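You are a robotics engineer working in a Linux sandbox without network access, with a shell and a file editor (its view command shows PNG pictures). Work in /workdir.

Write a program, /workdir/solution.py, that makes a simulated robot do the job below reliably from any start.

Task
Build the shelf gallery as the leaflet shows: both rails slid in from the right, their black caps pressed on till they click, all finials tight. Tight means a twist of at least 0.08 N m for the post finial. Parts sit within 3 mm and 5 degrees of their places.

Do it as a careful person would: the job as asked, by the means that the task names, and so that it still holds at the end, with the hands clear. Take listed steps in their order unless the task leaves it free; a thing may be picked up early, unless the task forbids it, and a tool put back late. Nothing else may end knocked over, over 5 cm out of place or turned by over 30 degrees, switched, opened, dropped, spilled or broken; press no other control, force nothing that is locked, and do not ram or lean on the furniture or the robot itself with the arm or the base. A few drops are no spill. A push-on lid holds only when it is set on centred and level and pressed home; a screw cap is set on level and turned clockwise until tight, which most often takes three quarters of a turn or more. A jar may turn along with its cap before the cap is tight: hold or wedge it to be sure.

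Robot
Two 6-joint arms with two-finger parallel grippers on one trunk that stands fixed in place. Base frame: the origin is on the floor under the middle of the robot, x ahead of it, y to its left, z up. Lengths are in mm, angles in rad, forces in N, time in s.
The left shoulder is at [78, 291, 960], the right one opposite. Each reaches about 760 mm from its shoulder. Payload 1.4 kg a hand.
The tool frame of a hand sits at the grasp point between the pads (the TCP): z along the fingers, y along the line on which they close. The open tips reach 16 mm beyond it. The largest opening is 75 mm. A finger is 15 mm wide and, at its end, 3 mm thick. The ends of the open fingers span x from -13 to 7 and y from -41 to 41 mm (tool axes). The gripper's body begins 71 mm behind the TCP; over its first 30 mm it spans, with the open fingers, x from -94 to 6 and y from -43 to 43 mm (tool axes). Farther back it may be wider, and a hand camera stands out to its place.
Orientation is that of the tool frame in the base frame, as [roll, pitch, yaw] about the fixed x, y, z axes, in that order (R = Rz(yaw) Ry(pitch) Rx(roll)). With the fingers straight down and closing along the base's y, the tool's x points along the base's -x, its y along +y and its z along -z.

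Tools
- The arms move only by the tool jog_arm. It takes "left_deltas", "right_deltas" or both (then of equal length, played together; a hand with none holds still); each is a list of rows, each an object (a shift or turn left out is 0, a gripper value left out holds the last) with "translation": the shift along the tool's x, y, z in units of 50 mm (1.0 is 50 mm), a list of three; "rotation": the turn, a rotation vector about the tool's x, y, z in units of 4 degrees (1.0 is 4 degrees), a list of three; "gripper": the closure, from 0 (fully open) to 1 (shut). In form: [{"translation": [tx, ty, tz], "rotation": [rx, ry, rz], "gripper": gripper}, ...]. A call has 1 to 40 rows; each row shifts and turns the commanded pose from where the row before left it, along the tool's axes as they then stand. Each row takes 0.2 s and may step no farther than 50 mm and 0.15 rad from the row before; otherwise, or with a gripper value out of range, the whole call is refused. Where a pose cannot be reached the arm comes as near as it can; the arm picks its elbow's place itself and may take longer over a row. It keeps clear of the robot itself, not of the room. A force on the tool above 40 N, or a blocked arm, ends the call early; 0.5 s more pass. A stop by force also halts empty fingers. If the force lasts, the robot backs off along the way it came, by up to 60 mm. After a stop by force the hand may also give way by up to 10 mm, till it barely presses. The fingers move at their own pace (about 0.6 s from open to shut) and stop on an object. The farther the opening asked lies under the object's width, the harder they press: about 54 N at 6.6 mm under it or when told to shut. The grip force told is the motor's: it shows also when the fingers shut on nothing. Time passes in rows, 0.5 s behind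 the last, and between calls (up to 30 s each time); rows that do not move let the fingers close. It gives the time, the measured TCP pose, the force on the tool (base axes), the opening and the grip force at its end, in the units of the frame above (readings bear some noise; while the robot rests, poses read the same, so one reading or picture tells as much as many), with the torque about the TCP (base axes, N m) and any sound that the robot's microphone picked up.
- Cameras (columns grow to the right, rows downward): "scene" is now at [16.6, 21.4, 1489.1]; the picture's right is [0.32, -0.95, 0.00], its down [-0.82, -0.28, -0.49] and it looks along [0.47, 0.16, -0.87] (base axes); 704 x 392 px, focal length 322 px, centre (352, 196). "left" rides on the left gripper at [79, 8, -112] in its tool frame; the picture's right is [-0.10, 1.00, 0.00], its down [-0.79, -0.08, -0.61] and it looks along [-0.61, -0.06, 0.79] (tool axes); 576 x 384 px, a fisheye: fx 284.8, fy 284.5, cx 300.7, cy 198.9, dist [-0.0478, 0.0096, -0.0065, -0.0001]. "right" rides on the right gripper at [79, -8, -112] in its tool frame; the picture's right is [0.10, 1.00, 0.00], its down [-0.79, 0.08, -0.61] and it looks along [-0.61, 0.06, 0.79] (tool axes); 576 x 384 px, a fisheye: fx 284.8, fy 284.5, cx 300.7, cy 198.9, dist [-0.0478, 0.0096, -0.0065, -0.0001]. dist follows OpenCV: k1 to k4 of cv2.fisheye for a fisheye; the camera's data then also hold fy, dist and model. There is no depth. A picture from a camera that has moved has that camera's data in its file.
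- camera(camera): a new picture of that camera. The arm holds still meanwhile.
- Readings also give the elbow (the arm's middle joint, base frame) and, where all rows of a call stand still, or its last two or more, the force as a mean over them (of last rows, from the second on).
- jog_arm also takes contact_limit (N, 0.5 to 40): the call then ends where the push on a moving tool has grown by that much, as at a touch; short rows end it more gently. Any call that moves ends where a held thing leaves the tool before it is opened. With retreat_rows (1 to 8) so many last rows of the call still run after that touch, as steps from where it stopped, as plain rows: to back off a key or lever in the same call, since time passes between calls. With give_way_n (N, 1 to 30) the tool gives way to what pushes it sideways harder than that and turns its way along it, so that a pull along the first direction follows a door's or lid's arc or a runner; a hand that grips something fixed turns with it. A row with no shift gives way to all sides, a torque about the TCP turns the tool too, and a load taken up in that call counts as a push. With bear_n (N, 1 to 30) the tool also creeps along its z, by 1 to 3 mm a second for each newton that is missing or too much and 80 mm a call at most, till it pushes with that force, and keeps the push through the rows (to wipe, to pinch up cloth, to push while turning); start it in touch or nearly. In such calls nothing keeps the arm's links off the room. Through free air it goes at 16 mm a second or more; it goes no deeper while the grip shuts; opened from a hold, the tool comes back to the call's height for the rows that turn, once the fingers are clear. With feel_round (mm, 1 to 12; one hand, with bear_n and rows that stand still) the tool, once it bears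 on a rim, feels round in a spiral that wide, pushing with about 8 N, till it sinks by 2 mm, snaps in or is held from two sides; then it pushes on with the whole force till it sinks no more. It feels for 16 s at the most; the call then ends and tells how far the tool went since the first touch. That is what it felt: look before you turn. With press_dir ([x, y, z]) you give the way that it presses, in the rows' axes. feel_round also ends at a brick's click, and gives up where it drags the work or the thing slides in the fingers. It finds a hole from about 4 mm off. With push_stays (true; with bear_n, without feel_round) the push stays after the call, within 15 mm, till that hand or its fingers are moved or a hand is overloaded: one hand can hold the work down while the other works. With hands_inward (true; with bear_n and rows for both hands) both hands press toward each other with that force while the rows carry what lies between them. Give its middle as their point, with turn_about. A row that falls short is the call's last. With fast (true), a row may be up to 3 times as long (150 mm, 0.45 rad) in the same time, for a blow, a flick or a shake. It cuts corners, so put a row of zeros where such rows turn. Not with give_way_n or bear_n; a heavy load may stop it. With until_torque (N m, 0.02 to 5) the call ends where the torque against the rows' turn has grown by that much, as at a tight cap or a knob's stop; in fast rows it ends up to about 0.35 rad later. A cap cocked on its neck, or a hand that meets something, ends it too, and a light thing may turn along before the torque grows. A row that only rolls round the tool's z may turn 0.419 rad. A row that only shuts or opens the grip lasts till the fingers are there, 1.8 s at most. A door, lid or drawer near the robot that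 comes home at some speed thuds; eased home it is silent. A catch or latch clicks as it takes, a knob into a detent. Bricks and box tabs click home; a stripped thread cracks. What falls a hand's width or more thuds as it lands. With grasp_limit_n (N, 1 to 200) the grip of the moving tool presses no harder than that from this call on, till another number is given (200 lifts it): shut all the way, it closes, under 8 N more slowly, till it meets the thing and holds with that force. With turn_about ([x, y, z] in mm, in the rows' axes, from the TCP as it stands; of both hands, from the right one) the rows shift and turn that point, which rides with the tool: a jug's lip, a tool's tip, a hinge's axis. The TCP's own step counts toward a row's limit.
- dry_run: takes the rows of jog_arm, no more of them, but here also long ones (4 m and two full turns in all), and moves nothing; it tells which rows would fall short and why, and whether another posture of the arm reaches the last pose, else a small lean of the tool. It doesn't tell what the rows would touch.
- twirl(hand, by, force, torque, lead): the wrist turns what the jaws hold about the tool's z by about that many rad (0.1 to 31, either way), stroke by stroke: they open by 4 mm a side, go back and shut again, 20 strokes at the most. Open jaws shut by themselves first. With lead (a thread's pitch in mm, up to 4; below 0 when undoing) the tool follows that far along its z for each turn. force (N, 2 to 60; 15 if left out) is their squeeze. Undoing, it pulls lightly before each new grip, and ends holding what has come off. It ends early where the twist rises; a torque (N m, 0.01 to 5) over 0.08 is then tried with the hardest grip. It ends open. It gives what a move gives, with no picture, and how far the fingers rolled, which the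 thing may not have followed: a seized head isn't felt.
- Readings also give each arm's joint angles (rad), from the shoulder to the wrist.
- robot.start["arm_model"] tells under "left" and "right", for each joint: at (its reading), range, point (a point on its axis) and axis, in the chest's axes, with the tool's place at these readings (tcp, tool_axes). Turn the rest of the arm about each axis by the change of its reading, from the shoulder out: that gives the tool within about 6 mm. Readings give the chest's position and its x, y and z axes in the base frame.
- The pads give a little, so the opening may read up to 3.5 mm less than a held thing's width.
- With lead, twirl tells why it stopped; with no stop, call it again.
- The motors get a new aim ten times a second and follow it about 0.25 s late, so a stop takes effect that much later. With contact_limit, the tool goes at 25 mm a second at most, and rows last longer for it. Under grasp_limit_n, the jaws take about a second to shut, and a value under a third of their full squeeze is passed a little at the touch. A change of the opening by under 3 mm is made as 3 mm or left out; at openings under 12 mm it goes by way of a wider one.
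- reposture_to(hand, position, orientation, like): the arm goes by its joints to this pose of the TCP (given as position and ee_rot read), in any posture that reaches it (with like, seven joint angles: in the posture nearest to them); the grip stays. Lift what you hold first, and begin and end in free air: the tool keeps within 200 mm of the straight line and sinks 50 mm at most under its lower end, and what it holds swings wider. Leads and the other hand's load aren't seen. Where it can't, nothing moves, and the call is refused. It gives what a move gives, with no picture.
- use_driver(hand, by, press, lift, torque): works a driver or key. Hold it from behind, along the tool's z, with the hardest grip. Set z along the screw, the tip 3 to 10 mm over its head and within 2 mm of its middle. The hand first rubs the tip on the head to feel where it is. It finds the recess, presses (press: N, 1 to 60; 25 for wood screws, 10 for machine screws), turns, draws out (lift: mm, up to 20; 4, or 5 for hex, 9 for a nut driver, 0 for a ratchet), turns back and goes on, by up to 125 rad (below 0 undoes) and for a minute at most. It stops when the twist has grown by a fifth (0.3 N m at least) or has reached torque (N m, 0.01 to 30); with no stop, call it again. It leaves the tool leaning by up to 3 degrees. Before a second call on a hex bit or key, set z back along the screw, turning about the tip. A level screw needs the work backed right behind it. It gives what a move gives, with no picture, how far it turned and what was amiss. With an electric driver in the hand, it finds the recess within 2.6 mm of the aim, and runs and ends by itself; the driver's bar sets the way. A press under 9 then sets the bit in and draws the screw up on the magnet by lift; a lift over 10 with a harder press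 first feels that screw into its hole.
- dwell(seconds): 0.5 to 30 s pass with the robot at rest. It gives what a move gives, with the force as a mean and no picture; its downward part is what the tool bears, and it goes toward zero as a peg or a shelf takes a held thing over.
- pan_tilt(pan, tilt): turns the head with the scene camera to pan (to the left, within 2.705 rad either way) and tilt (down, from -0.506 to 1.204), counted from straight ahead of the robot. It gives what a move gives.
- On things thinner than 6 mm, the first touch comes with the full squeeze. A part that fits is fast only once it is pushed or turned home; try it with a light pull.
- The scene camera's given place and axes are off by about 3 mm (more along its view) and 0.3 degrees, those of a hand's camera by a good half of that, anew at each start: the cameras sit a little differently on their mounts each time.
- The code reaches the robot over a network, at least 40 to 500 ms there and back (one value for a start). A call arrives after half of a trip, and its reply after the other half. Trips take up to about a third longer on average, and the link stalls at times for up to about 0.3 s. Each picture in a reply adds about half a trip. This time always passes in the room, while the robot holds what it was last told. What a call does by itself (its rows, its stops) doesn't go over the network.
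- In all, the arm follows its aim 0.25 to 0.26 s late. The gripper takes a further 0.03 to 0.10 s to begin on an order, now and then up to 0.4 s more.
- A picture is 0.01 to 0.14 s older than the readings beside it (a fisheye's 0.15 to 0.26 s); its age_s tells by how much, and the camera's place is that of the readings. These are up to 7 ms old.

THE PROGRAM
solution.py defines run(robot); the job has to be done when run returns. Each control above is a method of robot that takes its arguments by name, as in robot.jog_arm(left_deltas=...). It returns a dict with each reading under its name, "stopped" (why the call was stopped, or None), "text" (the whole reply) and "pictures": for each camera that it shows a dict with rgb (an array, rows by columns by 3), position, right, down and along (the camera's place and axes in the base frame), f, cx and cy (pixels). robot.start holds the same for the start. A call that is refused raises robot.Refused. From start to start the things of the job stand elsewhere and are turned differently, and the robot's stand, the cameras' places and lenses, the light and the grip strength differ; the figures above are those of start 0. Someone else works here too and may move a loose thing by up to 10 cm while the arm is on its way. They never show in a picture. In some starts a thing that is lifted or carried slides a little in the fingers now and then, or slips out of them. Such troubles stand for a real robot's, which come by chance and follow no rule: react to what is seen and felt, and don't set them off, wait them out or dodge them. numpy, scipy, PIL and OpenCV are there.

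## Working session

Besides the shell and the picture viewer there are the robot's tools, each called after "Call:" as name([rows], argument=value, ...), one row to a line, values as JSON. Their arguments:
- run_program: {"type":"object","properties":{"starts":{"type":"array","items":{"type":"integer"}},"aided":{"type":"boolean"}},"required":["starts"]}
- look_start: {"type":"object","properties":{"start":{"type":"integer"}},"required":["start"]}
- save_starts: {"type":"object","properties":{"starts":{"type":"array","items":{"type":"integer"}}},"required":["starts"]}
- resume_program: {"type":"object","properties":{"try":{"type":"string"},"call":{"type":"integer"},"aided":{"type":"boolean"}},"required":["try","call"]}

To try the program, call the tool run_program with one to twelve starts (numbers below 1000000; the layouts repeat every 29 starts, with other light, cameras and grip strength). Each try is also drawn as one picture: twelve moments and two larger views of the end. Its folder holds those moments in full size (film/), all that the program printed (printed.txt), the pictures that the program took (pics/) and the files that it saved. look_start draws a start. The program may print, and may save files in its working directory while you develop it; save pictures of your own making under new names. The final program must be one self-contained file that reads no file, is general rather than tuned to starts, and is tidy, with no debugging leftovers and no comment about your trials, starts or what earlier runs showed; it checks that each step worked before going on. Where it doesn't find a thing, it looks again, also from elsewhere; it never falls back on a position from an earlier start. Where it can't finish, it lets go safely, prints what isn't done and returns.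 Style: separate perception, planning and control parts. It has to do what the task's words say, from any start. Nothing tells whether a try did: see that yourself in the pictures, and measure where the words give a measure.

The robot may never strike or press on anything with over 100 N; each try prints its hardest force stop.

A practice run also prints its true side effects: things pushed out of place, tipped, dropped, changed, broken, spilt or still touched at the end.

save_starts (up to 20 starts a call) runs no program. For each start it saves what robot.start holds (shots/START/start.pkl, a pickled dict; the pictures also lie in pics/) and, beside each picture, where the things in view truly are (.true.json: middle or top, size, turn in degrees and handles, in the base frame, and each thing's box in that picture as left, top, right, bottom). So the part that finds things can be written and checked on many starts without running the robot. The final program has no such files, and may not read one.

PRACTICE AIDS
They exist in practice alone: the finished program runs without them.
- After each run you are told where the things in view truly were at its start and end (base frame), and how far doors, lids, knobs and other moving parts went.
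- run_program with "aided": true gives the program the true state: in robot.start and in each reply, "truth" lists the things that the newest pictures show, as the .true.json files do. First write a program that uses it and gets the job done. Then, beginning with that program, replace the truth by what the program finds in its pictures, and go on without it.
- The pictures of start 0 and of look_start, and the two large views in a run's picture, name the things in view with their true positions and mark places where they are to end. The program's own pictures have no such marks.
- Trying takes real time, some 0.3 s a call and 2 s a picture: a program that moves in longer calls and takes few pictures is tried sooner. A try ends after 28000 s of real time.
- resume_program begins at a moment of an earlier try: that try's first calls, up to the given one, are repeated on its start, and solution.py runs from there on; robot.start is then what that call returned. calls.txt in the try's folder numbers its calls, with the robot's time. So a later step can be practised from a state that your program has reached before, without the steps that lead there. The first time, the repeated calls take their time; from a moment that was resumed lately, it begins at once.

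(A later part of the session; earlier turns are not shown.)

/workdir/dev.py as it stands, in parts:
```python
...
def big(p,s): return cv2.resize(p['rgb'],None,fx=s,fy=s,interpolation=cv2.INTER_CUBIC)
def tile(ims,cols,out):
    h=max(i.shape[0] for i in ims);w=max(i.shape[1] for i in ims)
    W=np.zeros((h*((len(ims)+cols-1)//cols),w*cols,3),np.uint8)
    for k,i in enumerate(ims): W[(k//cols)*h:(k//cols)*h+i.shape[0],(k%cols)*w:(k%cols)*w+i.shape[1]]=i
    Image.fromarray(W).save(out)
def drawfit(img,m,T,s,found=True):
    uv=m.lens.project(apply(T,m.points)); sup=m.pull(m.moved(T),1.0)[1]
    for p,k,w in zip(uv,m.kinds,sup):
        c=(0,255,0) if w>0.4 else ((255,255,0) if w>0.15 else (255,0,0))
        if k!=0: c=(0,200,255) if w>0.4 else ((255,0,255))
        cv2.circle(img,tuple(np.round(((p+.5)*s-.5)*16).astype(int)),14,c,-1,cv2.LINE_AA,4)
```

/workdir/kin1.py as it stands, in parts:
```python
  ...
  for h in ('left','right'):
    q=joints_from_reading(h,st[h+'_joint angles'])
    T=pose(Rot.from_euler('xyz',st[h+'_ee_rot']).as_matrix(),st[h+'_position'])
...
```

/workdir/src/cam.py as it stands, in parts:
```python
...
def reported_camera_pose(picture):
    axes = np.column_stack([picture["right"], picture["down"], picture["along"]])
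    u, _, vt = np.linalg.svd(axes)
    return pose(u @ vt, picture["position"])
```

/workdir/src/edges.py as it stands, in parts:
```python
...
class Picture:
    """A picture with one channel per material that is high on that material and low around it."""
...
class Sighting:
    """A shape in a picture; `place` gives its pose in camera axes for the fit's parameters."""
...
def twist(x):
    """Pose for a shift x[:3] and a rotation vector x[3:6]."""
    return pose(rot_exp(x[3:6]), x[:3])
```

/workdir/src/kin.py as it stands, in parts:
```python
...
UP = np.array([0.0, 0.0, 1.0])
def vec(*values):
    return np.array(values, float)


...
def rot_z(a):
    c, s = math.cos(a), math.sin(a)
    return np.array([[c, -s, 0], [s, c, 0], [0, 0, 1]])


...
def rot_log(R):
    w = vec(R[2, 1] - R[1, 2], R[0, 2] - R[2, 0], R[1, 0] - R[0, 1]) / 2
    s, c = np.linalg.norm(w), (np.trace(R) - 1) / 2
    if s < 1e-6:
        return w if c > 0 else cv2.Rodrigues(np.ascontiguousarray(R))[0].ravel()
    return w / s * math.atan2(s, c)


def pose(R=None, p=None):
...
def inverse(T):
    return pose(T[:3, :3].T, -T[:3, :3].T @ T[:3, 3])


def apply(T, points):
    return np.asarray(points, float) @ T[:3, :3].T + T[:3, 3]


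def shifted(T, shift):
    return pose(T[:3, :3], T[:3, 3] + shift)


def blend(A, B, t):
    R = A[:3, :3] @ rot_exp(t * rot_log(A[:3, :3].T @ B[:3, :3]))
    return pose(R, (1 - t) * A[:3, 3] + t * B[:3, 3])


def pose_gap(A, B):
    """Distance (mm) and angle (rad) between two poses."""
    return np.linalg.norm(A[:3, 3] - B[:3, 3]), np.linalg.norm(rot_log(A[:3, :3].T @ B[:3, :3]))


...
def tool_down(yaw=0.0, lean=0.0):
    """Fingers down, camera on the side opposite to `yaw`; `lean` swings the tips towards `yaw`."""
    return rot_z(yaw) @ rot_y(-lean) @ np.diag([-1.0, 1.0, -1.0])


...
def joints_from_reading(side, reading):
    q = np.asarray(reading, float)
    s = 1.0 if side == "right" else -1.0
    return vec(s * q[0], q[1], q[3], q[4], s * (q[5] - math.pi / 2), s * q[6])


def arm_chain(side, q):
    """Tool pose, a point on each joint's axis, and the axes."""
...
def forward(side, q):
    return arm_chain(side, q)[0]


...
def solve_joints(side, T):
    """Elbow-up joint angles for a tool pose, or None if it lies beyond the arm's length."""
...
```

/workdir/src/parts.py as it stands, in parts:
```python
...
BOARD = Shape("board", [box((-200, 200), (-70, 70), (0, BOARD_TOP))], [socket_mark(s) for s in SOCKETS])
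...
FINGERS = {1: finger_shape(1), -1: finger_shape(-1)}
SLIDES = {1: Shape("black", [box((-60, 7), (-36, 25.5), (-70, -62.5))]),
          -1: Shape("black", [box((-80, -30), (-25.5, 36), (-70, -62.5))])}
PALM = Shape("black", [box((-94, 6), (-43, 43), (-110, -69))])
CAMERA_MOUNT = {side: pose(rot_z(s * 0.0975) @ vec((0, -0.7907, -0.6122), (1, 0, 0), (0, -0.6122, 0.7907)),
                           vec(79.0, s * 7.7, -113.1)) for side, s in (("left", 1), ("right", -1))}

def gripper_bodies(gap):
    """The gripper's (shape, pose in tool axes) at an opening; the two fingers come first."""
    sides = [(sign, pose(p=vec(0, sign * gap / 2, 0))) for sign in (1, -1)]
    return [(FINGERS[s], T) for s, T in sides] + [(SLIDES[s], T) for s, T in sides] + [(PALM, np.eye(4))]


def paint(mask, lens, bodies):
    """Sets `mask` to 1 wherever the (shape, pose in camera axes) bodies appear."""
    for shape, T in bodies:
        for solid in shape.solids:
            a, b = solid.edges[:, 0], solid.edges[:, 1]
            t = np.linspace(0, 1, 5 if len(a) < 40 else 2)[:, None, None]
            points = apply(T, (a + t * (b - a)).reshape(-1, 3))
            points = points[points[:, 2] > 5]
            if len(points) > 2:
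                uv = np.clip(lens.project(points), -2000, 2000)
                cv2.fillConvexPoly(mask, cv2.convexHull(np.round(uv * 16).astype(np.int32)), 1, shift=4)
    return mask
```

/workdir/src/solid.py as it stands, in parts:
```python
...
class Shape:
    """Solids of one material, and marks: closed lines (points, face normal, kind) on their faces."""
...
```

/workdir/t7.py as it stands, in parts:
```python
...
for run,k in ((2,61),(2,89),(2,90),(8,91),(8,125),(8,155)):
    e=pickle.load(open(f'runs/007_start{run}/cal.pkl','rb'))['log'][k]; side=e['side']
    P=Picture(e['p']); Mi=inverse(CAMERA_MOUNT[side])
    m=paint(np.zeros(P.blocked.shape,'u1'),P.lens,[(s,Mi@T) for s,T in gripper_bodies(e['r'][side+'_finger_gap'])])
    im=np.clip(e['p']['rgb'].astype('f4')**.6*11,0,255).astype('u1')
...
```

View /workdir/v/a.png

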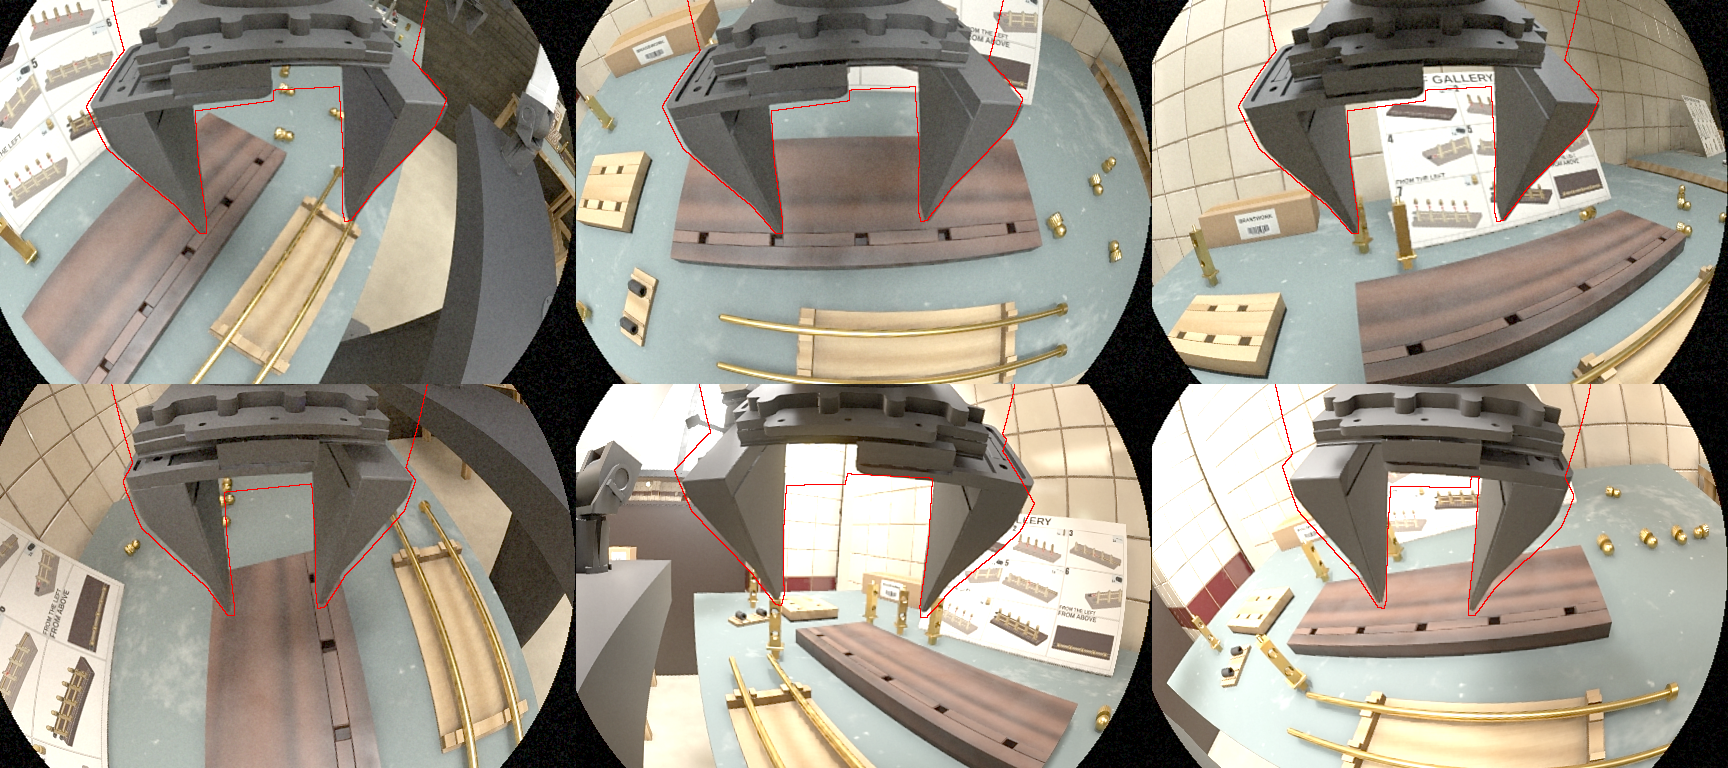

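```bash
cd /workdir; python3 - <<'E'
s=open('src/parts.py').read()
a=s.index('SLIDES = '); b=s.index('CAMERA_MOUNT')
s=s[:a]+'''SLIDES = {s: Shape("black", [box((-60, 7), (-36 * s, 25.5 * s), (-70, -63))]) for s in (1, -1)}
PALM = Shape("black", [box((-85, -18), (-50, 50), (-125, -68))])
'''+s[b:]
a=s.index('def gripper_bodies'); b=s.index('def paint')
s=s[:a]+'''def gripper_bodies(side, gap):
    """The gripper's (shape, pose in tool axes) at an opening; the two fingers come first."""
    at = {s: pose(p=vec(0, s * gap / 2, 0)) for s in (1, -1)}
    near = 1 if side == "left" else -1
    return [(FINGERS[1], at[1]), (FINGERS[-1], at[-1]), (SLIDES[near], at[near]), (PALM, np.eye(4))]


'''+s[b:]
open('src/parts.py','w').write(s)
E
cat > t8.py <<'E'
from dev import *
import time
for run in (2,8):
    D=pickle.load(open(f'runs/007_start{run}/cal.pkl','rb'))
    t=[t for t in D['truth'] if 'board' in t['name']][0]
    B=pose(rot_z(math.radians(t['yaw'])),vec(*t['centre'][:2],730))
    out=[];ims=[]
    t0=time.time()
    for k,e in enumerate(D['log']):
        side=e['side']; P=Picture(e['p']); Mi=inverse(CAMERA_MOUNT[side])
        m=paint(np.zeros(P.blocked.shape,'u1'),P.lens,[(s,Mi@T) for s,T in gripper_bodies(side,e['r'][side+'_finger_gap'])])
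        P.blocked=np.maximum(P.blocked,cv2.dilate(m,np.ones((15,15))))
        C=reported_camera_pose(e['p']); T=C@Mi
        f=Fit([Sighting(P,BOARD,lambda x:Mi@inverse(T@twist(x))@B)],[15,15,15,.1,.1,.1],reaches=(30,20,10,5,3,2.5))
        Tt=T@twist(f.x)
        out.append(dict(side=side,tag=e['tag'],qc=e['qc'],q=joints_from_reading(side,e['r'][side+'_joint angles']),Tr=T,Tt=Tt,share=f.share,cov=f.covariance,r=e['r']))
        if k%14==5:
            im=big(e['p'],1); drawfit(im,f.matches[0],f.sightings[0].place(f.x),1); ims.append(im[::-1,::-1])
    print(run,time.time()-t0,np.array([o['share'] for o in out]).round(2))
    pickle.dump((out,B),open(f'v/fit{run}.pkl','wb'))
tile(ims[:9],3,'v/a.png')
E
python3 t8.py
```

```text
2 6.759697914123535 [0.94 0.94 0.94 0.95 0.95 0.95 0.95 0.96 0.95 0.94 0.95 0.94 0.94 0.94 0.95 0.95 0.95 0.95 0.96 0.95 0.95 0.97 0.96 0.96 0.95 0.95 0.96 0.96 0.95 0.94 0.96 0.96 0.96
 0.95 0.94 0.95 0.95 0.95 0.95 0.94 0.95 0.95 0.95 0.95 0.95 0.94 0.93 0.94 0.95 0.94 0.94 0.94 0.94 0.95 0.94 0.94 0.96 0.95 0.95 0.93 0.98 0.93 0.97 0.94 0.93 0.93
 0.97 0.93 0.94 0.96 0.95 0.87 0.94 0.91 0.95 0.95 0.95 0.95 0.98 0.93 0.87 0.92 0.96 0.85 0.97 0.89 0.94 0.96 0.93 0.94 0.92 0.96 0.97 0.97 0.95 0.96 0.95 0.84 0.96
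 0.96 0.97 0.95 0.95 0.96 0.94 0.95 0.97 0.96 0.96 0.95 0.96 0.95 0.95 0.96 0.95 0.95 0.95 0.95 0.96 0.94 0.95 0.95 0.95 0.95 0.92 0.89 0.93 0.95 0.9  0.95 0.9  0.96
 0.9  0.91 0.98 0.96 0.94 0.93 0.96 0.91 0.97 0.97 0.9  0.93 0.96 0.93 0.95 0.98 0.96 0.94 0.89 0.98 0.93 0.93 0.95 0.95 0.96 0.95 0.95 0.92 0.95 0.94 0.91 0.89]
8 6.981658935546875 [0.97 0.97 0.97 0.97 0.97 0.96 0.97 0.96 0.96 0.98 0.97 0.96 0.96 0.96 0.96 0.98 0.98 0.98 0.98 0.97 0.97 0.92 0.93 0.96 0.97 0.98 0.98 0.98 0.97 0.96 0.97 0.96 0.96
 0.96 0.97 0.97 0.97 0.97 0.98 0.97 0.96 0.95 0.96 0.96 0.97 0.97 0.97 0.96 0.97 0.97 0.96 0.97 0.96 0.96 0.97 0.97 0.97 0.97 0.97 0.97 0.96 0.95 0.92 0.96 0.94 0.93
 0.97 0.96 0.94 0.95 0.93 0.97 0.97 0.92 0.87 0.95 0.91 0.97 0.89 0.98 0.95 0.94 0.96 0.98 0.94 0.9  0.89 0.95 0.81 0.93 0.95 0.88 0.96 0.93 0.95 0.98 0.92 0.94 0.97
 0.98 0.98 0.96 0.94 0.96 0.95 0.96 0.97 0.97 0.96 0.96 0.96 0.97 0.97 0.96 0.96 0.97 0.96 0.96 0.97 0.96 0.96 0.96 0.96 0.96 0.94 0.91 0.95 0.96 0.97 0.95 0.97 0.95
 0.95 0.97 0.91 0.95 0.93 0.94 0.98 0.96 0.96 0.96 0.97 0.95 0.96 0.96 0.93 0.92 0.95 0.96 0.94 0.95 0.97 0.97 0.95 0.95 0.98 0.94 0.91 0.96 0.97 0.95 0.88 0.98]
```

View /workdir/v/a.png

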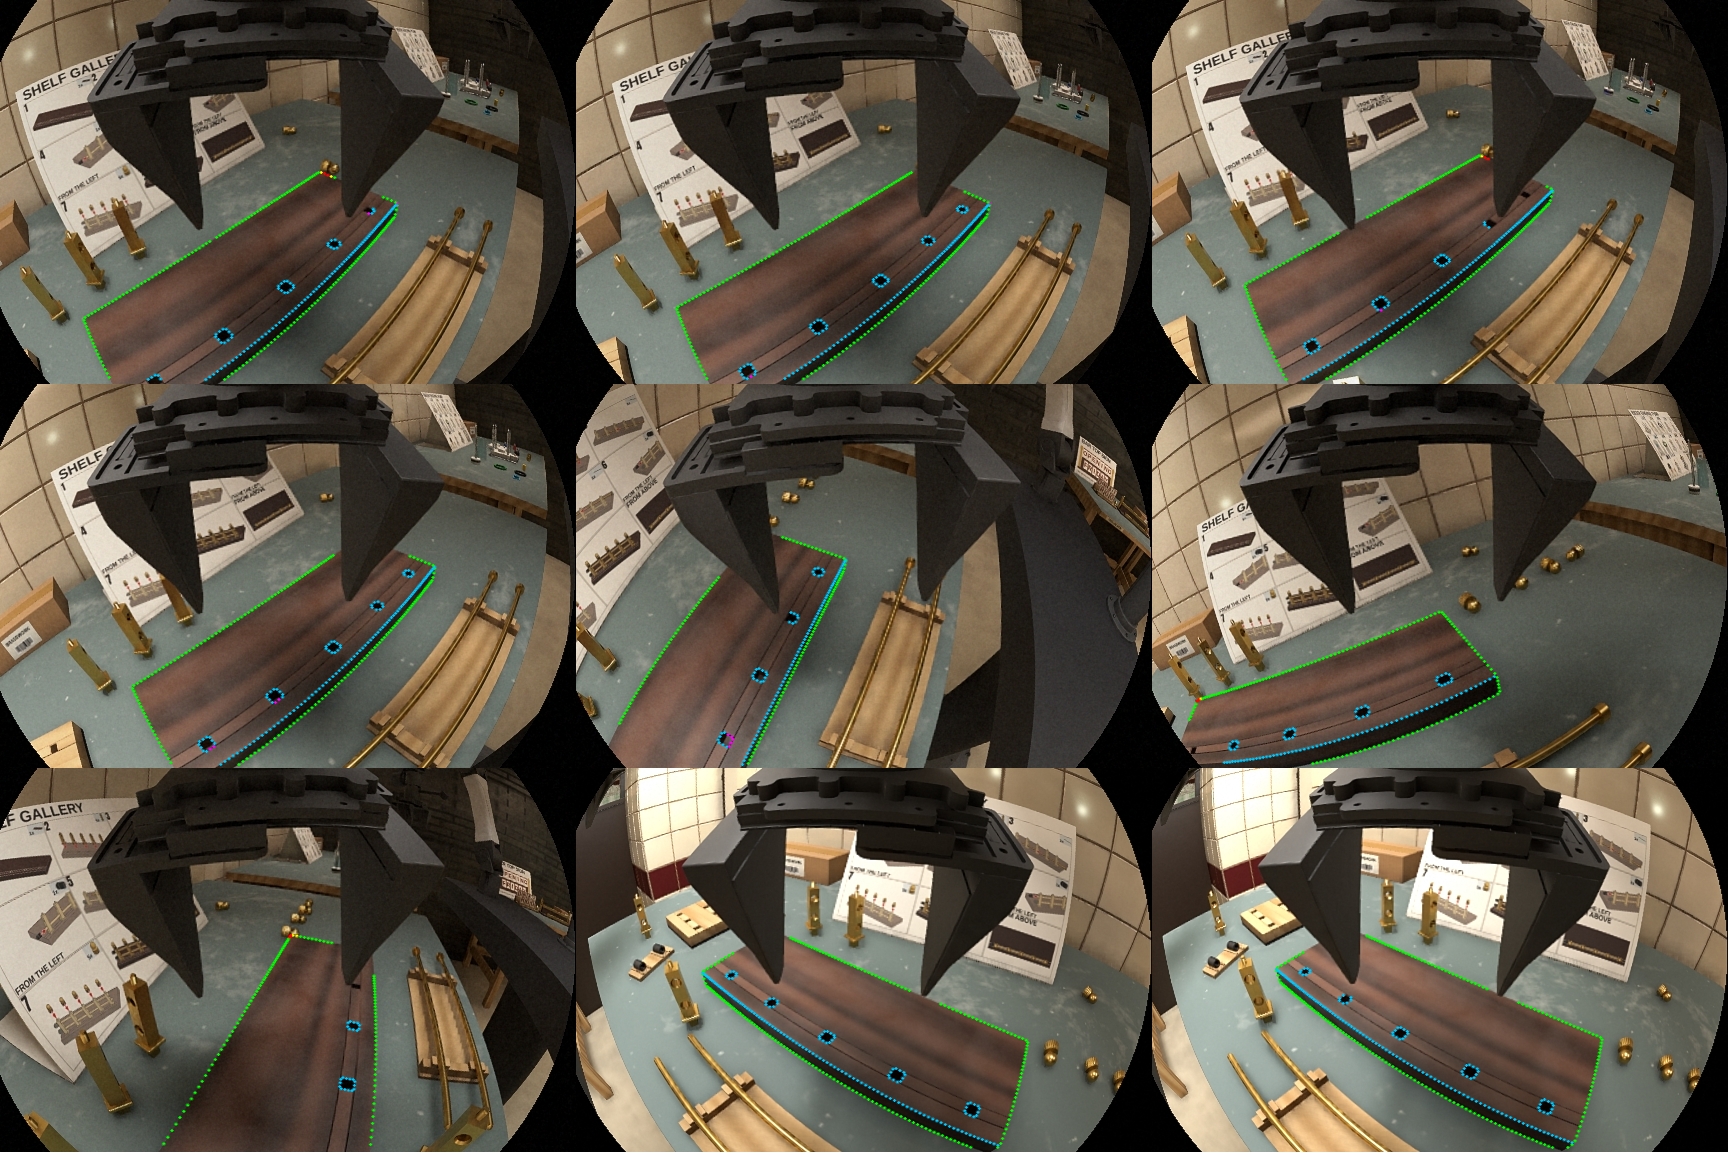

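```bash
cd /workdir; cat > t9.py <<'E'
from dev import *
np.set_printoptions(precision=1)
out,B=pickle.load(open('v/fit2.pkl','rb'))
for o in out[:100:]:
    if o['tag']=='rand' and out.index(o)>78 if False else False: continue
for k,o in enumerate(out[:80]):
    dq=np.degrees(solve_joints(o['side'],o['Tt'])-o['q'])
    if k<60 and k%10 in (0,5,8) : continue
    print(o['tag'],np.degrees(o['q']).round(0),'trk',np.degrees(o['q']-o['qc']),'dq',dq,'dp',o['Tt'][:3,3]-o['Tr'][:3,3],'dr',np.degrees(rot_log(o['Tt'][:3,:3]@o['Tr'][:3,:3].T)))
E
python3 t9.py | sed 's/  */ /g; s/\. / /g'
```

```text
j0 [-15 18 102 43 2 7.] trk [-0.2 0 0.1 -0.1 -0.2 0 ] dq [ 1.1 3.4 -4.3 4.6 0.8 -0.6] dp [ 0.2 4.7 -2.5] dr [0.1 3.9 1.5]
j0 [-16 18 102 43 2 6.] trk [ 0 0 -0.1 -0 -0.2 -0.2] dq [ 1.3 3.4 -4.3 4.6 0.8 -0.6] dp [ 0.7 6.3 -2.6] dr [0.1 3.9 1.7]
j0 [-18 18 102 43 2 7.] trk [ 0 0 -0.1 -0 -0.2 0 ] dq [ 1.4 3.4 -4.2 4.6 0.8 -0.6] dp [ 0.5 6.5 -2.6] dr [0.3 3.8 1.7]
j0 [-22 18 101 43 2 7.] trk [ 0 0.2 -0.2 -0 -0.2 0 ] dq [ 1.6 3.1 -3.8 4.4 0.9 -0.4] dp [ 0.6 7.6 -3.1] dr [0.5 3.8 1.6]
j0 [-28 18 101 43 2 7.] trk [ 0.2 0.3 -0.2 0.1 -0 0 ] dq [ 1.7 3 -3.5 4.3 0.9 -0.1] dp [ 1.2 9.5 -3.4] dr [1 3.7 1.6]
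j0 [-28 18 102 44 2 6.] trk [-0.1 0.3 -0.1 0.2 -0 -0.1] dq [ 1.6 3 -3.6 4.4 0.9 -0.1] dp [ 0.8 8 -3.2] dr [0.9 3.7 1.4]
j0 [-22 18 102 44 2 6.] trk [-0.2 0.2 -0.1 0.2 -0.2 -0.2] dq [ 1.4 3.1 -3.9 4.3 0.8 -0.3] dp [ 0.4 6.9 -2.9] dr [0.5 3.8 1.5]
j1 [-22 25 102 43 2 6.] trk [-0.1 -0 -0.1 0.1 -0.2 -0.1] dq [ 1.5 3.1 -4.1 4.6 0.8 -0.2] dp [ 0.9 7.7 -1.4] dr [0.5 3.7 1.6]
j1 [-22 24 102 43 2 6.] trk [-0.1 0.4 -0.1 -0 -0.2 -0.1] dq [ 1.5 3.2 -4.2 4.8 0.7 -0.3] dp [ 0.5 7.1 -1.4] dr [0.6 3.8 1.6]
j1 [-22 22 102 43 2 7.] trk [-0.1 0.2 0 -0 -0.2 0 ] dq [ 1.5 3.1 -3.8 4.4 0.8 -0.4] dp [ 0.5 7.4 -2.6] dr [0.5 3.7 1.5]
j1 [-22 18 102 43 2 7.] trk [ 0 0.4 -0.1 -0 0.1 0 ] dq [ 1.4 3.2 -3.9 4.5 0.7 -0.4] dp [ 0.6 6.8 -2.7] dr [0.5 3.8 1.5]
j1 [-22 11 102 43 2 6.] trk [-0 0.2 0 -0.2 -0.2 -0.1] dq [ 1.4 3.1 -3.3 3.9 0.9 -0.3] dp [ 0.3 7.1 -5 ] dr [0.4 3.8 1.4]
j1 [-22 12 102 43 2 6.] trk [-0.1 -0 0.1 -0.1 -0.2 -0.1] dq [ 1.5 3.1 -3.5 4 0.9 -0.3] dp [ 0.5 6.8 -4.3] dr [0.4 3.8 1.4]
j1 [-22 18 102 43 2 7.] trk [ 0 -0.1 0.3 -0.2 -0 0 ] dq [ 1.3 3.1 -3.8 4.4 0.8 -0.4] dp [ 0.4 6.8 -2.6] dr [0.5 3.8 1.5]
j2 [-22 18 108 43 2 7.] trk [-0 0 -0.1 -0.2 0.1 0 ] dq [ 1.6 3 -3.8 4.5 0.8 -0.1] dp [ 0.6 7 -0.9] dr [0.5 3.8 1.5]
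j2 [-22 18 107 43 2 7.] trk [-0 0 0 -0 -0 0.1] dq [ 1.6 3.1 -3.8 4.4 0.8 -0.3] dp [ 0.7 7.3 -1.2] dr [0.5 3.7 1.6]
j2 [-22 18 105 43 2 7.] trk [-0 0.2 0.1 -0 -0 0 ] dq [ 1.5 2.9 -3.6 4.1 0.7 -0.3] dp [ 0.4 7.2 -2.2] dr [0.6 3.6 1.6]
j2 [-22 18 102 43 2 7.] trk [ 0 0 0.2 -0.1 -0 0 ] dq [ 1.4 3.2 -4 4.5 0.7 -0.3] dp [ 0.1 7.8 -2.8] dr [0.5 3.8 1.6]
j2 [-22 18 95 43 2 7.] trk [-0 0.2 0.1 -0.3 -0.2 0.1] dq [ 1.4 3.1 -3.9 4.4 0.9 -0.4] dp [ 0.6 7.5 -5.1] dr [0.4 3.8 1.5]
j2 [-22 18 96 43 2 7.] trk [-0 0 -0.1 -0.3 -0.2 0.1] dq [ 1.4 3.3 -3.9 4.4 0.9 -0.5] dp [ 0.5 7.5 -4.5] dr [0.4 3.8 1.5]
j2 [-22 18 101 44 2 6.] trk [-0.1 0.3 -0.5 0.3 -0 -0.1] dq [ 1.4 3.1 -3.9 4.3 0.8 -0.4] dp [ 0.4 6.9 -2.9] dr [0.6 3.8 1.5]
j3 [-22 18 101 50 2 7.] trk [-0.2 0.3 -0.3 0.2 -0 0 ] dq [ 1.7 3.2 -3.8 4.4 0.9 -0.1] dp [ 1 7.6 -1 ] dr [0.5 3.7 1.7]
j3 [-22 18 101 49 2 7.] trk [-0 0.3 -0.2 0.1 0.1 0.1] dq [ 1.4 3.1 -3.7 4.2 0.7 -0.3] dp [ 0.6 6.8 -1.8] dr [0.6 3.6 1.5]
j3 [-22 18 102 47 2 6.] trk [-0 0.3 -0.1 0.1 -0 -0.1] dq [ 1.5 3.1 -3.7 4.1 0.7 -0.3] dp [ 0.7 7.2 -2.4] dr [0.6 3.7 1.6]
j3 [-22 18 101 44 2 6.] trk [-0 0.3 -0.2 0.4 -0.2 -0.1] dq [ 1.5 3.1 -3.7 4.3 0.9 -0.2] dp [ 0.6 7.4 -3 ] dr [0.4 3.7 1.5]
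j3 [-22 18 101 37 2 6.] trk [-0.1 0.3 -0.2 0.2 -0.2 -0.1] dq [ 1.5 3.1 -4 4.5 0.9 -0.4] dp [ 0.7 7.6 -4.8] dr [0.4 3.9 1.4]
j3 [-22 18 102 37 2 6.] trk [-0.1 0.2 0.1 -0.4 -0.3 -0.1] dq [ 1.5 3.2 -3.9 4.5 1 -0.4] dp [ 0.9 7.5 -4.6] dr [0.4 3.9 1.4]
j3 [-22 18 102 43 2 6.] trk [-0.1 0.2 -0.1 -0.3 -0.2 -0.2] dq [ 1.5 3.1 -3.7 4.3 0.9 -0.3] dp [ 0.4 7.2 -3.2] dr [0.5 3.8 1.5]
j4 [-22 18 102 43 9 6.] trk [-0.2 0.2 -0.1 -0.2 -0.3 -0.1] dq [ 1.6 3.1 -3.8 4.5 0.7 -0.3] dp [ 0.6 7.6 -2.8] dr [0.6 3.9 1.6]
j4 [-22 18 102 43 8 6.] trk [-0 0.2 0 -0.2 0.1 -0.2] dq [ 1.5 3.1 -3.8 4.5 0.9 -0.3] dp [ 0.4 7.3 -2.8] dr [0.5 3.9 1.5]
j4 [-22 18 102 43 5 7.] trk [-0.1 0.2 0 -0.2 0 0 ] dq [ 1.5 3.1 -3.7 4.3 0.9 -0.4] dp [ 0.6 7.5 -3 ] dr [0.5 3.8 1.5]
j4 [-22 18 101 43 2 6.] trk [-0.2 0.2 -0.2 -0.1 -0 -0.1] dq [ 1.6 3.2 -3.9 4.5 0.8 -0.4] dp [ 0.7 7 -2.9] dr [0.5 3.8 1.6]
j4 [-22 18 102 43 -5 6.] trk [-0 0.2 -0.1 -0 0.2 -0.1] dq [ 1.2 3.2 -4 4.4 0.8 -0.5] dp [ 0.4 5.8 -3 ] dr [0.4 3.6 1.5]
j4 [-22 18 102 43 -4 7.] trk [-0.1 0.2 -0.1 -0 -0.2 0 ] dq [ 1.4 3.1 -3.9 4.3 0.8 -0.4] dp [ 0.6 6.9 -2.8] dr [0.5 3.6 1.6]
j4 [-22 18 101 43 2 6.] trk [-0.1 0.2 -0.2 -0 -0.2 -0.1] dq [ 1.4 3.1 -3.8 4.4 0.7 -0.3] dp [ 0.3 6.8 -3 ] dr [0.5 3.7 1.5]
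j5 [-22 18 102 43 2 13.] trk [-0.1 0.2 0 -0.3 -0 -0.3] dq [ 1.4 3 -3.6 4.2 0.8 -0.4] dp [-0 6.7 -3.3] dr [0.4 3.7 1.5]
j5 [-22 18 102 43 2 12.] trk [-0.1 0.2 -0.1 0.1 -0.2 0 ] dq [ 1.5 3.1 -3.7 4.2 0.9 -0.4] dp [ 0.4 7.2 -3 ] dr [0.4 3.7 1.5]
j5 [-22 18 102 43 2 10.] trk [-0.1 0.2 0 -0 -0.2 0.3] dq [ 1.5 3 -3.6 4.2 0.9 -0.3] dp [ 0.3 7.7 -3.1] dr [0.4 3.7 1.5]
j5 [-22 18 102 43 2 6.] trk [-0.1 0.2 0 -0 -0.3 -0.1] dq [ 1.4 3.1 -3.8 4.3 0.8 -0.3] dp [ 0.8 6.9 -2.8] dr [0.5 3.7 1.6]
j5 [-22 18 102 43 2 -0.] trk [-0.1 0.2 -0.1 -0.1 -0.2 0 ] dq [ 1.5 3.1 -3.7 4.1 0.8 -0.3] dp [ 0.3 7.4 -3.2] dr [0.5 3.7 1.5]
j5 [-22 18 102 43 2 1.] trk [-0 0.2 -0.1 -0.1 -0 -0.3] dq [ 1.4 3.2 -3.9 4.3 0.7 -0.4] dp [ 0.7 6.7 -2.9] dr [0.6 3.8 1.5]
j5 [-22 18 101 43 2 6.] trk [-0.1 0.3 -0.2 -0.1 -0.2 -0.4] dq [ 1.5 3.1 -3.9 4.4 0.8 -0.4] dp [ 0.5 7.1 -2.8] dr [0.5 3.8 1.6]
rand [-21 6 116 56 -11 -85.] trk [-0.3 0.2 -0.1 0.1 -0.1 -0.2] dq [ 2.6 2.3 -2.4 3.3 1.1 0.9] dp [ 0.2 10.7 -0 ] dr [0.2 3.4 1.6]
rand [-31 38 65 81 10 27.] trk [ 0 -0.2 0.1 -0.3 -0.3 -0.4] dq [ 1.4 4.2 -6 5.5 0 -0.6] dp [ 3.9 8.1 -0.1] dr [1.8 3.2 2 ]
rand [-28 6 110 53 15 60.] trk [-0.3 0.7 -0.5 0.1 -0.6 -0.6] dq [ 1.6 3.1 -3.3 4.3 0.8 -0.1] dp [-0.9 8.1 -1.9] dr [1.2 4.1 1.6]
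rand [-20 29 83 57 12 -39.] trk [-0.2 -0.4 0.4 -0.3 -0.1 -0 ] dq [ 1.4 3.5 -4.7 5.1 0.6 -0.1] dp [ 2.2 8.7 -2.4] dr [0.7 4 1.4]
rand [-18 25 94 42 19 54.] trk [-0.3 0.5 -0.2 0.1 -0.5 -0.3] dq [ 0.9 3.4 -4.8 5.3 0.8 -1 ] dp [-1.4 4.8 -4.1] dr [0.4 4.4 1.4]
rand [ -36 19 107 48 -29 -102.] trk [-0 0.1 -0.3 0.1 -0.1 0.1] dq [ 2.5 1.4 -1.8 2.9 1 0.9] dp [ 1.4 14.7 -2.8] dr [0.9 3 1.5]
rand [-16 39 73 77 3 -54.] trk [-0.1 -0.3 0.1 -0.4 -0 -0.3] dq [ 1.4 4.1 -6.2 5.7 0.2 -0.4] dp [4.5 8 1.7] dr [0.8 3.5 1.8]
rand [-39 10 121 15 -25 -45.] trk [ 0.1 0.7 -0.6 0.3 0.1 -0.5] dq [ 2.6 1.7 -1.5 2.4 1.8 0.8] dp [ 3.1 13.2 -8.2] dr [1 3.1 0.9]
rand [-45 40 69 69 -10 31.] trk [ 0.1 0.2 -0.2 0 -0.1 -0.2] dq [ 1.7 3.5 -4.9 5 0.4 -0.3] dp [ 3.7 11.3 -2.8] dr [2.3 2.9 2 ]
rand [-42 20 94 52 -27 -62.] trk [-0.2 0.5 -0.2 -0.1 -0.1 0.3] dq [ 2.2 1.6 -1.5 2.6 0.9 0.8] dp [ 2.9 13.9 -4.8] dr [1.4 2.8 1.3]
rand [-44 22 103 28 -31 -17.] trk [ 0.1 0.1 -0.2 -0.1 -0.2 -0.2] dq [ 2.2 1.7 -1.7 2.5 1.3 0.7] dp [ 4.7 13 -7.4] dr [1.3 2.7 1 ]
rand [-40 34 74 65 -13 50.] trk [-0.1 0.2 -0.5 0.2 -0.2 -0.4] dq [ 1 3.8 -5.3 5.4 0.2 -1.1] dp [ 0.4 6.9 -3 ] dr [2.1 3 1.9]
rand [-53 48 63 56 -31 -40.] trk [ 0.1 0.2 -0.5 0.1 0.1 0.4] dq [ 2.1 1.5 -1.7 2.9 0.7 0.6] dp [ 6.3 16.7 -5.6] dr [2 2.3 1.3]
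rand [-31 48 60 59 0 40.] trk [-0 -0.2 0.2 -0.5 -0.4 -0.1] dq [ 0.9 4.4 -7.2 6.5 0.4 -0.9] dp [-0.4 8 -4.8] dr [1.4 3.5 1.7]
rand [-30 27 88 45 7 13.] trk [-0.2 0.9 -0.9 0.3 -0.4 0.3] dq [ 1.5 3.3 -4.5 5.4 0.7 -0.3] dp [ 0.8 8.8 -3.9] dr [1.4 4 1.5]
rand [-34 24 90 46 17 10.] trk [-0.1 0.4 0 -0.3 -0.5 -0.2] dq [ 1.6 3.6 -4.7 5.8 0.6 -0.2] dp [ 2.8 10.9 -3.4] dr [2.1 4.2 1.7]
rand [-32 45 59 76 -1 27.] trk [-0.2 0.4 -0.9 0.5 -0.1 0.2] dq [ 1.3 4.2 -6.4 5.5 0.4 -0.6] dp [ 2 7.3 -1.9] dr [1.5 3 1.8]
rand [-29 32 89 43 4 33.] trk [-0.1 0.7 -0.6 0.1 -0.2 -0.2] dq [ 1.3 3.3 -4.7 5.5 0.7 -0.5] dp [-0.2 8.5 -4.1] dr [1.2 4 1.6]
rand [-42 32 83 56 2 5.] trk [-0.1 0.6 -0.8 0.5 -0 0.2] dq [ 1.9 3.2 -4.3 5.1 0.4 -0.1] dp [ 3.2 11.5 -2.1] dr [2.4 3.4 1.8]
rand [-11 7 127 8 3 -4.] trk [-0.4 0.4 -0.4 0.1 -0.6 -0 ] dq [ 1.2 3 -3.4 4.2 1.2 -0.7] dp [ 0.1 4.4 -6.6] dr [-0.7 3.9 1 ]
```

```bash
cd /workdir; cat > t10.py <<'E'
from dev import *
from scipy.optimize import least_squares
np.set_printoptions(precision=2)
def grav(side,q):
    T,P,A=arm_chain(side,q)
    ms=[(1.3,(P[1]+P[2])/2,1),(0.9,(P[2]+P[3])/2,2),(0.4,P[3]*.3+P[4]*.7,3),(0.4,apply(T,vec(-44,0,-150)),4),(0.7,apply(T,vec(-30,0,-80)),5)]
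    return np.array([sum(m*9.81e-3*np.cross(c-P[j],-UP)@A[j] for m,c,l in ms if l>=j) for j in range(6)])
groups={'off':6,'tool':6,'base':6,'sag':5,'gain':6,'ecc':12}
def model(side,q,g,p):
    qq=q+np.radians(p['off'])
    if 'sag' in p: qq[1:]+=np.radians(p['sag'])*g[1:]
    if 'gain' in p: qq+=np.radians(p['gain'])*(q-vec(0,.5,1.5,.9,0,0))
    if 'ecc' in p: qq+=np.radians(p['ecc'][:6]*np.cos(q)+p['ecc'][6:]*np.sin(q))
    T=forward(side,qq); S=vec(1,1,1,*[math.radians(1)]*3)
    if 'tool' in p: T=T@twist(p['tool']*S)
    if 'base' in p:
        c=pose(p=vec(480,140,730)); T=c@twist(p['base']*S)@inverse(c)@T
    return T
for run in (2,8):
  out,B=pickle.load(open(f'v/fit{run}.pkl','rb'))
  for side in ('left','right'):
    O=[o for i,o in enumerate(out) if o['side']==side and (o['tag']=='rand' or i%4==0)]
    G=[grav(side,o['q']) for o in O]
    for use in (['off','base'],['off','tool','base'],['off','tool','base','sag'],['off','tool','base','sag','gain'],['off','tool','base','sag','ecc']):
        def un(x):
            p={};i=0
            for u in use: p[u]=x[i:i+groups[u]]; i+=groups[u]
            return p
        def errs(x):
            p=un(x);E=[]
            for o,g in zip(O,G):
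                D=inverse(o['Tt'])@model(side,o['q'],g,p); E.append(np.r_[D[:3,3],np.degrees(rot_log(D[:3,:3]))])
            return np.array(E)
        def res(x):
            pr=x*0.1; p=un(x)
            return np.r_[(errs(x)*vec(1,1,1,5,5,5)).ravel(),pr,p['base'][2:5]*vec(3,30,30),p['base'][[0,1,5]]*2]
        r=least_squares(res,np.zeros(sum(groups[u] for u in use)),loss='soft_l1')
        print(run,side,'+'.join(use),'rms',errs(r.x).std(0))
        if len(use) in (3,4) or use[-1]=='gain': print('      ',{k:v.round(2).tolist() for k,v in un(r.x).items()})
E
python3 t10.py
```

```text
2 left off+base rms [1.29 1.64 0.69 0.14 0.24 0.13]
2 left off+tool+base rms [0.87 0.9  0.71 0.14 0.25 0.13]
       {'off': [0.78, 0.28, 0.66, 2.63, 0.7, -0.86], 'tool': [-3.17, 0.06, -1.37, -0.07, 0.03, -0.9], 'base': [12.18, -0.16, 0.07, 0.17, -0.02, -0.71]}
2 left off+tool+base+sag rms [0.89 0.81 0.68 0.13 0.25 0.13]
       {'off': [0.72, -0.2, 0.26, 2.74, 0.69, -0.83], 'tool': [-3.03, 0.16, -0.54, -0.1, 0.02, -0.95], 'base': [12.81, -0.16, 0.02, 0.14, -0.02, -0.68], 'sag': [0.04, 0.08, 0.24, 0.06, 0.78]}
2 left off+tool+base+sag+gain rms [0.94 0.72 0.71 0.11 0.23 0.12]
       {'off': [0.52, -2.06, -0.01, 3.01, 0.58, -0.9], 'tool': [-3.49, 0.01, -1.21, -0.06, -0.1, -0.91], 'base': [10.3, -0.15, -0.02, 0.06, -0.02, -0.81], 'sag': [0.33, -0.02, 0.07, -1.92, -3.81], 'gain': [-0.61, -1.84, 0.3, 0.01, -1.28, -0.13]}
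2 left off+tool+base+sag+ecc rms [0.93 0.66 0.67 0.1  0.22 0.11]
2 right off+base rms [0.73 1.55 1.46 0.12 0.18 0.16]
2 right off+tool+base rms [0.78 0.94 1.45 0.12 0.18 0.16]
       {'off': [0.15, -0.23, 0.98, -1.57, -0.05, 0.19], 'tool': [1.8, 0.52, -2.27, -0.04, -0.01, -0.21], 'base': [-1.41, -1.1, 0.29, -0.09, -0.02, -0.28]}
2 right off+tool+base+sag rms [0.84 0.96 1.11 0.11 0.16 0.16]
       {'off': [0.16, -1.58, 3.31, -1.67, -0.07, 0.19], 'tool': [2.24, 0.55, -1.29, -0.0, -0.04, -0.23], 'base': [-0.43, -0.38, 0.07, -0.04, -0.04, -0.3], 'sag': [0.11, -0.43, 0.76, 0.17, 0.74]}
2 right off+tool+base+sag+gain rms [0.77 0.95 1.06 0.12 0.15 0.15]
       {'off': [0.02, -4.57, 5.68, -1.76, -0.1, 0.18], 'tool': [2.27, 0.54, -1.38, 0.03, -0.0, -0.24], 'base': [-0.08, -0.05, 0.06, -0.04, -0.03, -0.3], 'sag': [0.43, -0.84, 0.42, 1.43, 2.4], 'gain': [0.18, -2.41, -0.49, -0.71, 0.74, 0.08]}
2 right off+tool+base+sag+ecc rms [0.79 0.92 1.01 0.12 0.15 0.14]
8 left off+base rms [0.87 0.97 0.72 0.15 0.17 0.15]
8 left off+tool+base rms [0.61 0.74 0.72 0.15 0.16 0.15]
       {'off': [-0.28, 0.03, 0.1, -3.79, 0.78, 3.58], 'tool': [-1.82, 1.22, -0.75, 0.02, 0.12, 2.52], 'base': [-12.95, 0.15, 0.3, 0.02, 0.0, 0.54]}
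8 left off+tool+base+sag rms [0.58 0.64 0.56 0.16 0.15 0.15]
       {'off': [-0.36, -0.83, 0.16, -3.46, 0.76, 3.65], 'tool': [-1.55, 1.41, 0.76, 0.0, 0.08, 2.43], 'base': [-11.93, 0.14, 0.11, 0.01, -0.01, 0.59], 'sag': [0.08, -0.02, 0.44, 0.46, 0.78]}
8 left off+tool+base+sag+gain rms [0.6  0.63 0.53 0.16 0.15 0.13]
       {'off': [-0.4, -2.05, 0.8, -3.62, 0.75, 3.65], 'tool': [-1.66, 1.42, 0.16, 0.0, 0.08, 2.42], 'base': [-12.27, 0.15, 0.08, 0.01, -0.01, 0.58], 'sag': [0.23, -0.14, 0.53, 0.16, -1.68], 'gain': [-0.15, -1.24, -0.1, 0.04, -0.19, -0.1]}
8 left off+tool+base+sag+ecc rms [0.58 0.61 0.53 0.16 0.14 0.12]
8 right off+base rms [0.92 0.79 1.08 0.14 0.16 0.14]
8 right off+tool+base rms [0.84 0.8  1.1  0.14 0.16 0.14]
       {'off': [-0.06, 0.43, 0.27, -0.92, -0.41, -1.7], 'tool': [-0.14, -1.04, -0.54, 0.02, -0.04, -0.89], 'base': [-0.74, -0.6, 0.2, -0.34, -0.58, -0.36]}
8 right off+tool+base+sag rms [0.85 0.85 0.84 0.13 0.14 0.13]
       {'off': [-0.04, -0.51, 2.6, -0.91, -0.47, -1.79], 'tool': [-0.02, -1.19, 0.44, 0.1, -0.12, -0.85], 'base': [-0.08, -0.04, 0.07, -0.2, -0.64, -0.42], 'sag': [0.08, -0.49, 0.93, 0.3, 0.5]}
8 right off+tool+base+sag+gain rms [0.89 0.9  0.86 0.12 0.14 0.1 ]
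       {'off': [-0.08, -1.36, 2.78, -0.63, -0.41, -1.84], 'tool': [0.27, -1.17, 0.53, 0.11, -0.05, -0.92], 'base': [0.05, 0.1, 0.05, -0.12, -0.56, -0.49], 'sag': [0.17, -0.51, 0.12, 2.15, 2.47], 'gain': [0.09, -0.76, -0.34, -0.86, 1.04, 0.14]}
8 right off+tool+base+sag+ecc rms [0.92 0.88 0.81 0.12 0.13 0.09]
```

```bash
cd /workdir
cat src/kin.py src/cam.py > solution.py; cat >> solution.py <<'E'

import os, time, pickle
from scipy.spatial.transform import Rotation as Rot
def rd(r, side):
    return pose(Rot.from_euler('xyz', r[side+'_ee_rot']).as_matrix(), r[side+'_position'])
def rows(A,B,grip=None,step=40,rstep=0.14):
    d,a=pose_gap(A,B); n=max(1,int(math.ceil(max(d/step,a/rstep))))
    out=[];P=A
    for i in range(1,n+1):
        Q=blend(A,B,i/n); D=inverse(P)@Q; P=Q
        r={'translation':(D[:3,3]/50).tolist(),'rotation':(rot_log(D[:3,:3])/math.radians(4)).tolist()}
        if grip is not None: r['gripper']=grip
        out.append(r)
    return out
def run(robot):
    np.set_printoptions(precision=2,suppress=True,linewidth=150)
    cmd={s:rd(robot.start,s) for s in ('left','right')}
    log=[]
    def go(side,T,tag='',grip=None,step=40,**k):
        r=robot.jog_arm(**{side+'_deltas':rows(cmd[side],T,grip,step)},**k); cmd[side]=T
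        if r['stopped']: print('STOP',r['stopped'])
        log.append(dict(tag=tag,T=T,r=r))
        return r
    side='right'
    T=pose(tool_down(0.2,0.4),vec(520,-250,900))
    go(side,T); q0=solve_joints(side,T)
    seq=np.r_[np.arange(0,1.21,.15),np.arange(1.05,-.6,-.15)]
    for d in seq: go(side,forward(side,q0+math.radians(d)),'all')
    for k in range(3):
        r=robot.dwell(seconds=2); log.append(dict(tag='dwell',T=cmd[side],r=r))
    go(side,T,grip=1)
    for lean,P in ((0,vec(430,-380,760)),(0.7,vec(690,-330,760))):
        go(side,pose(tool_down(0,lean),P+vec(0,0,100)))
        T=pose(tool_down(0,lean),P); go(side,T,'t0')
        for d in range(3,34,3): go(side,shifted(T,vec(0,0,-d)),'press')
        for d in range(30,-1,-6): go(side,shifted(T,vec(0,0,-d)),'back')
        r=go(side,shifted(T,vec(0,0,-40)),'limit',contact_limit=5); print(r['text'].split('left_position')[0],r['stopped'],[k for k in r if 'left' not in k])
        r=robot.jog_arm(right_deltas=[{}]); log.append(dict(tag='still',T=T,r=r))
        r=robot.jog_arm(right_deltas=[{'translation':[0,0,-0.6]}]); log.append(dict(tag='up30',T=T,r=r))
        cmd[side]=rd(r,side)
        go(side,shifted(T,vec(0,0,100)))
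    pickle.dump(log,open('log.pkl','wb'))
E
cat > t11.py <<'E'
from dev import *
from scipy.spatial.transform import Rotation as Rot
np.set_printoptions(precision=2)
log=pickle.load(open(sorted(glob.glob('runs/*/log.pkl'))[-1],'rb'))
s='right';q0=None
for e in log:
    r=e['r'];M=pose(Rot.from_euler('xyz', r[s+'_ee_rot']).as_matrix(), r[s+'_position'])
    q=joints_from_reading(s,r[s+'_joint angles']); qc=solve_joints(s,e['T'])
    if q0 is None: q0=qc
    if e['tag'] in('all','dwell'): print(e['tag'],np.degrees(qc-q0)[0].round(2),np.degrees(q-q0),np.degrees(solve_joints(s,M)-q0))
    elif e['tag']: print(e['tag'],e['T'][2,3],(M[:3,3]-vec(*e['T'][:2,3],0)).round(1),np.degrees(q-qc).round(1),r[s+'_wrist_force'],r[s+'_torque'])
E
```

```text
(no output)
```

Call:
run_program(starts=[1])

```text
start 1: the program ran to its end; ended at 76 s after 71 calls; force stops 0; side effects: none; picture: runs/008_start1/film.png
truly, at the start (base frame, mm): oak shelf board middle [526.0, 192.0, 742.0], turned -79.0 degrees; gallery post middle [374.0, 391.0, 778.0], turned -168.0 degrees; gallery post middle [349.0, 336.0, 778.0], turned 158.0 degrees; gallery post middle [255.0, 207.0, 778.0], turned 139.0 degrees; gallery post middle [354.0, 452.0, 778.0], turned 49.0 degrees; gallery post middle [270.0, 470.0, 778.0], turned 131.0 degrees; gallery rail middle [319.0, 108.0, 750.0], turned 174.0 degrees; gallery rail middle [368.0, 102.0, 750.0], turned 174.0 degrees; post finial middle [431.0, -90.0, 740.0], turned 81.0 degrees; post finial middle [483.0, -140.0, 740.0], turned 43.0 degrees; post finial middle [387.0, -192.0, 740.0], turned -51.0 degrees; post finial middle [589.0, -124.0, 740.0], turned 175.0 degrees; post finial middle [690.0, -74.0, 740.0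], turned -161.0 degrees; rail end cap middle [266.0, 392.0, 746.0], turned -174.0 degrees; rail end cap middle [315.0, 397.0, 746.0], turned -174.0 degrees; rail rest middle [344.0, 101.0, 740.0], turned -96.0 degrees
truly, at the end (base frame, mm): oak shelf board middle [526.0, 192.0, 742.0], turned -79.0 degrees; gallery post middle [374.0, 391.0, 778.0], turned -168.0 degrees; gallery post middle [349.0, 336.0, 778.0], turned 158.0 degrees; gallery post middle [255.0, 207.0, 778.0], turned 139.0 degrees; gallery post middle [354.0, 452.0, 778.0], turned 49.0 degrees; gallery post middle [270.0, 470.0, 778.0], turned 131.0 degrees; gallery rail middle [319.0, 108.0, 750.0], turned 174.0 degrees; gallery rail middle [368.0, 102.0, 750.0], turned 174.0 degrees; post finial middle [431.0, -90.0, 740.0], turned 81.0 degrees; post finial middle [483.0, -140.0, 740.0], turned 43.0 degrees; post finial middle [387.0, -192.0, 740.0], turned -51.0 degrees; post finial middle [589.0, -124.0, 740.0], turned 175.0 degrees; post finial middle [690.0, -74.0, 740.0], turned -161.0 degrees; rail end cap middle [266.0, 392.0, 746.0], turned -174.0 degrees; rail end cap middle [315.0, 397.0, 746.0], turned -174.0 degrees; rail rest middle [344.0, 101.0, 740.0], turned -96.0 degrees
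STOP stopped in row 1 (right hand): the force on the tool changed by as much as was asked; the commanded pose now lies on the row's line, as far along as the tool got
time: 49.7
 stopped in row 1 (right hand): the force on the tool changed by as much as was asked; the commanded pose now lies on the row's line, as far along as the tool got ['stopped', 'text', 'time', 'right_position', 'right_ee_rot', 'right_wrist_force', 'right_torque', 'right_finger_gap', 'right_finger_force', 'right_joint angles', 'right_elbow', "right joints allow a turn about the tool's z of", 'chest position', 'chest axes', 'head pan, tilt', 'stopped in row 1 (right hand)', 'pictures']
STOP stopped in row 1 (right hand): the force on the tool changed by as much as was asked; the commanded pose now lies on the row's line, as far along as the tool got
time: 72.8
 stopped in row 1 (right hand): the force on the tool changed by as much as was asked; the commanded pose now lies on the row's line, as far along as the tool got ['stopped', 'text', 'time', 'right_position', 'right_ee_rot', 'right_wrist_force', 'right_torque', 'right_finger_gap', 'right_finger_force', 'right_joint angles', 'right_elbow', "right joints allow a turn about the tool's z of", 'chest position', 'chest axes', 'head pan, tilt', 'stopped in row 1 (right hand)', 'pictures']
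```

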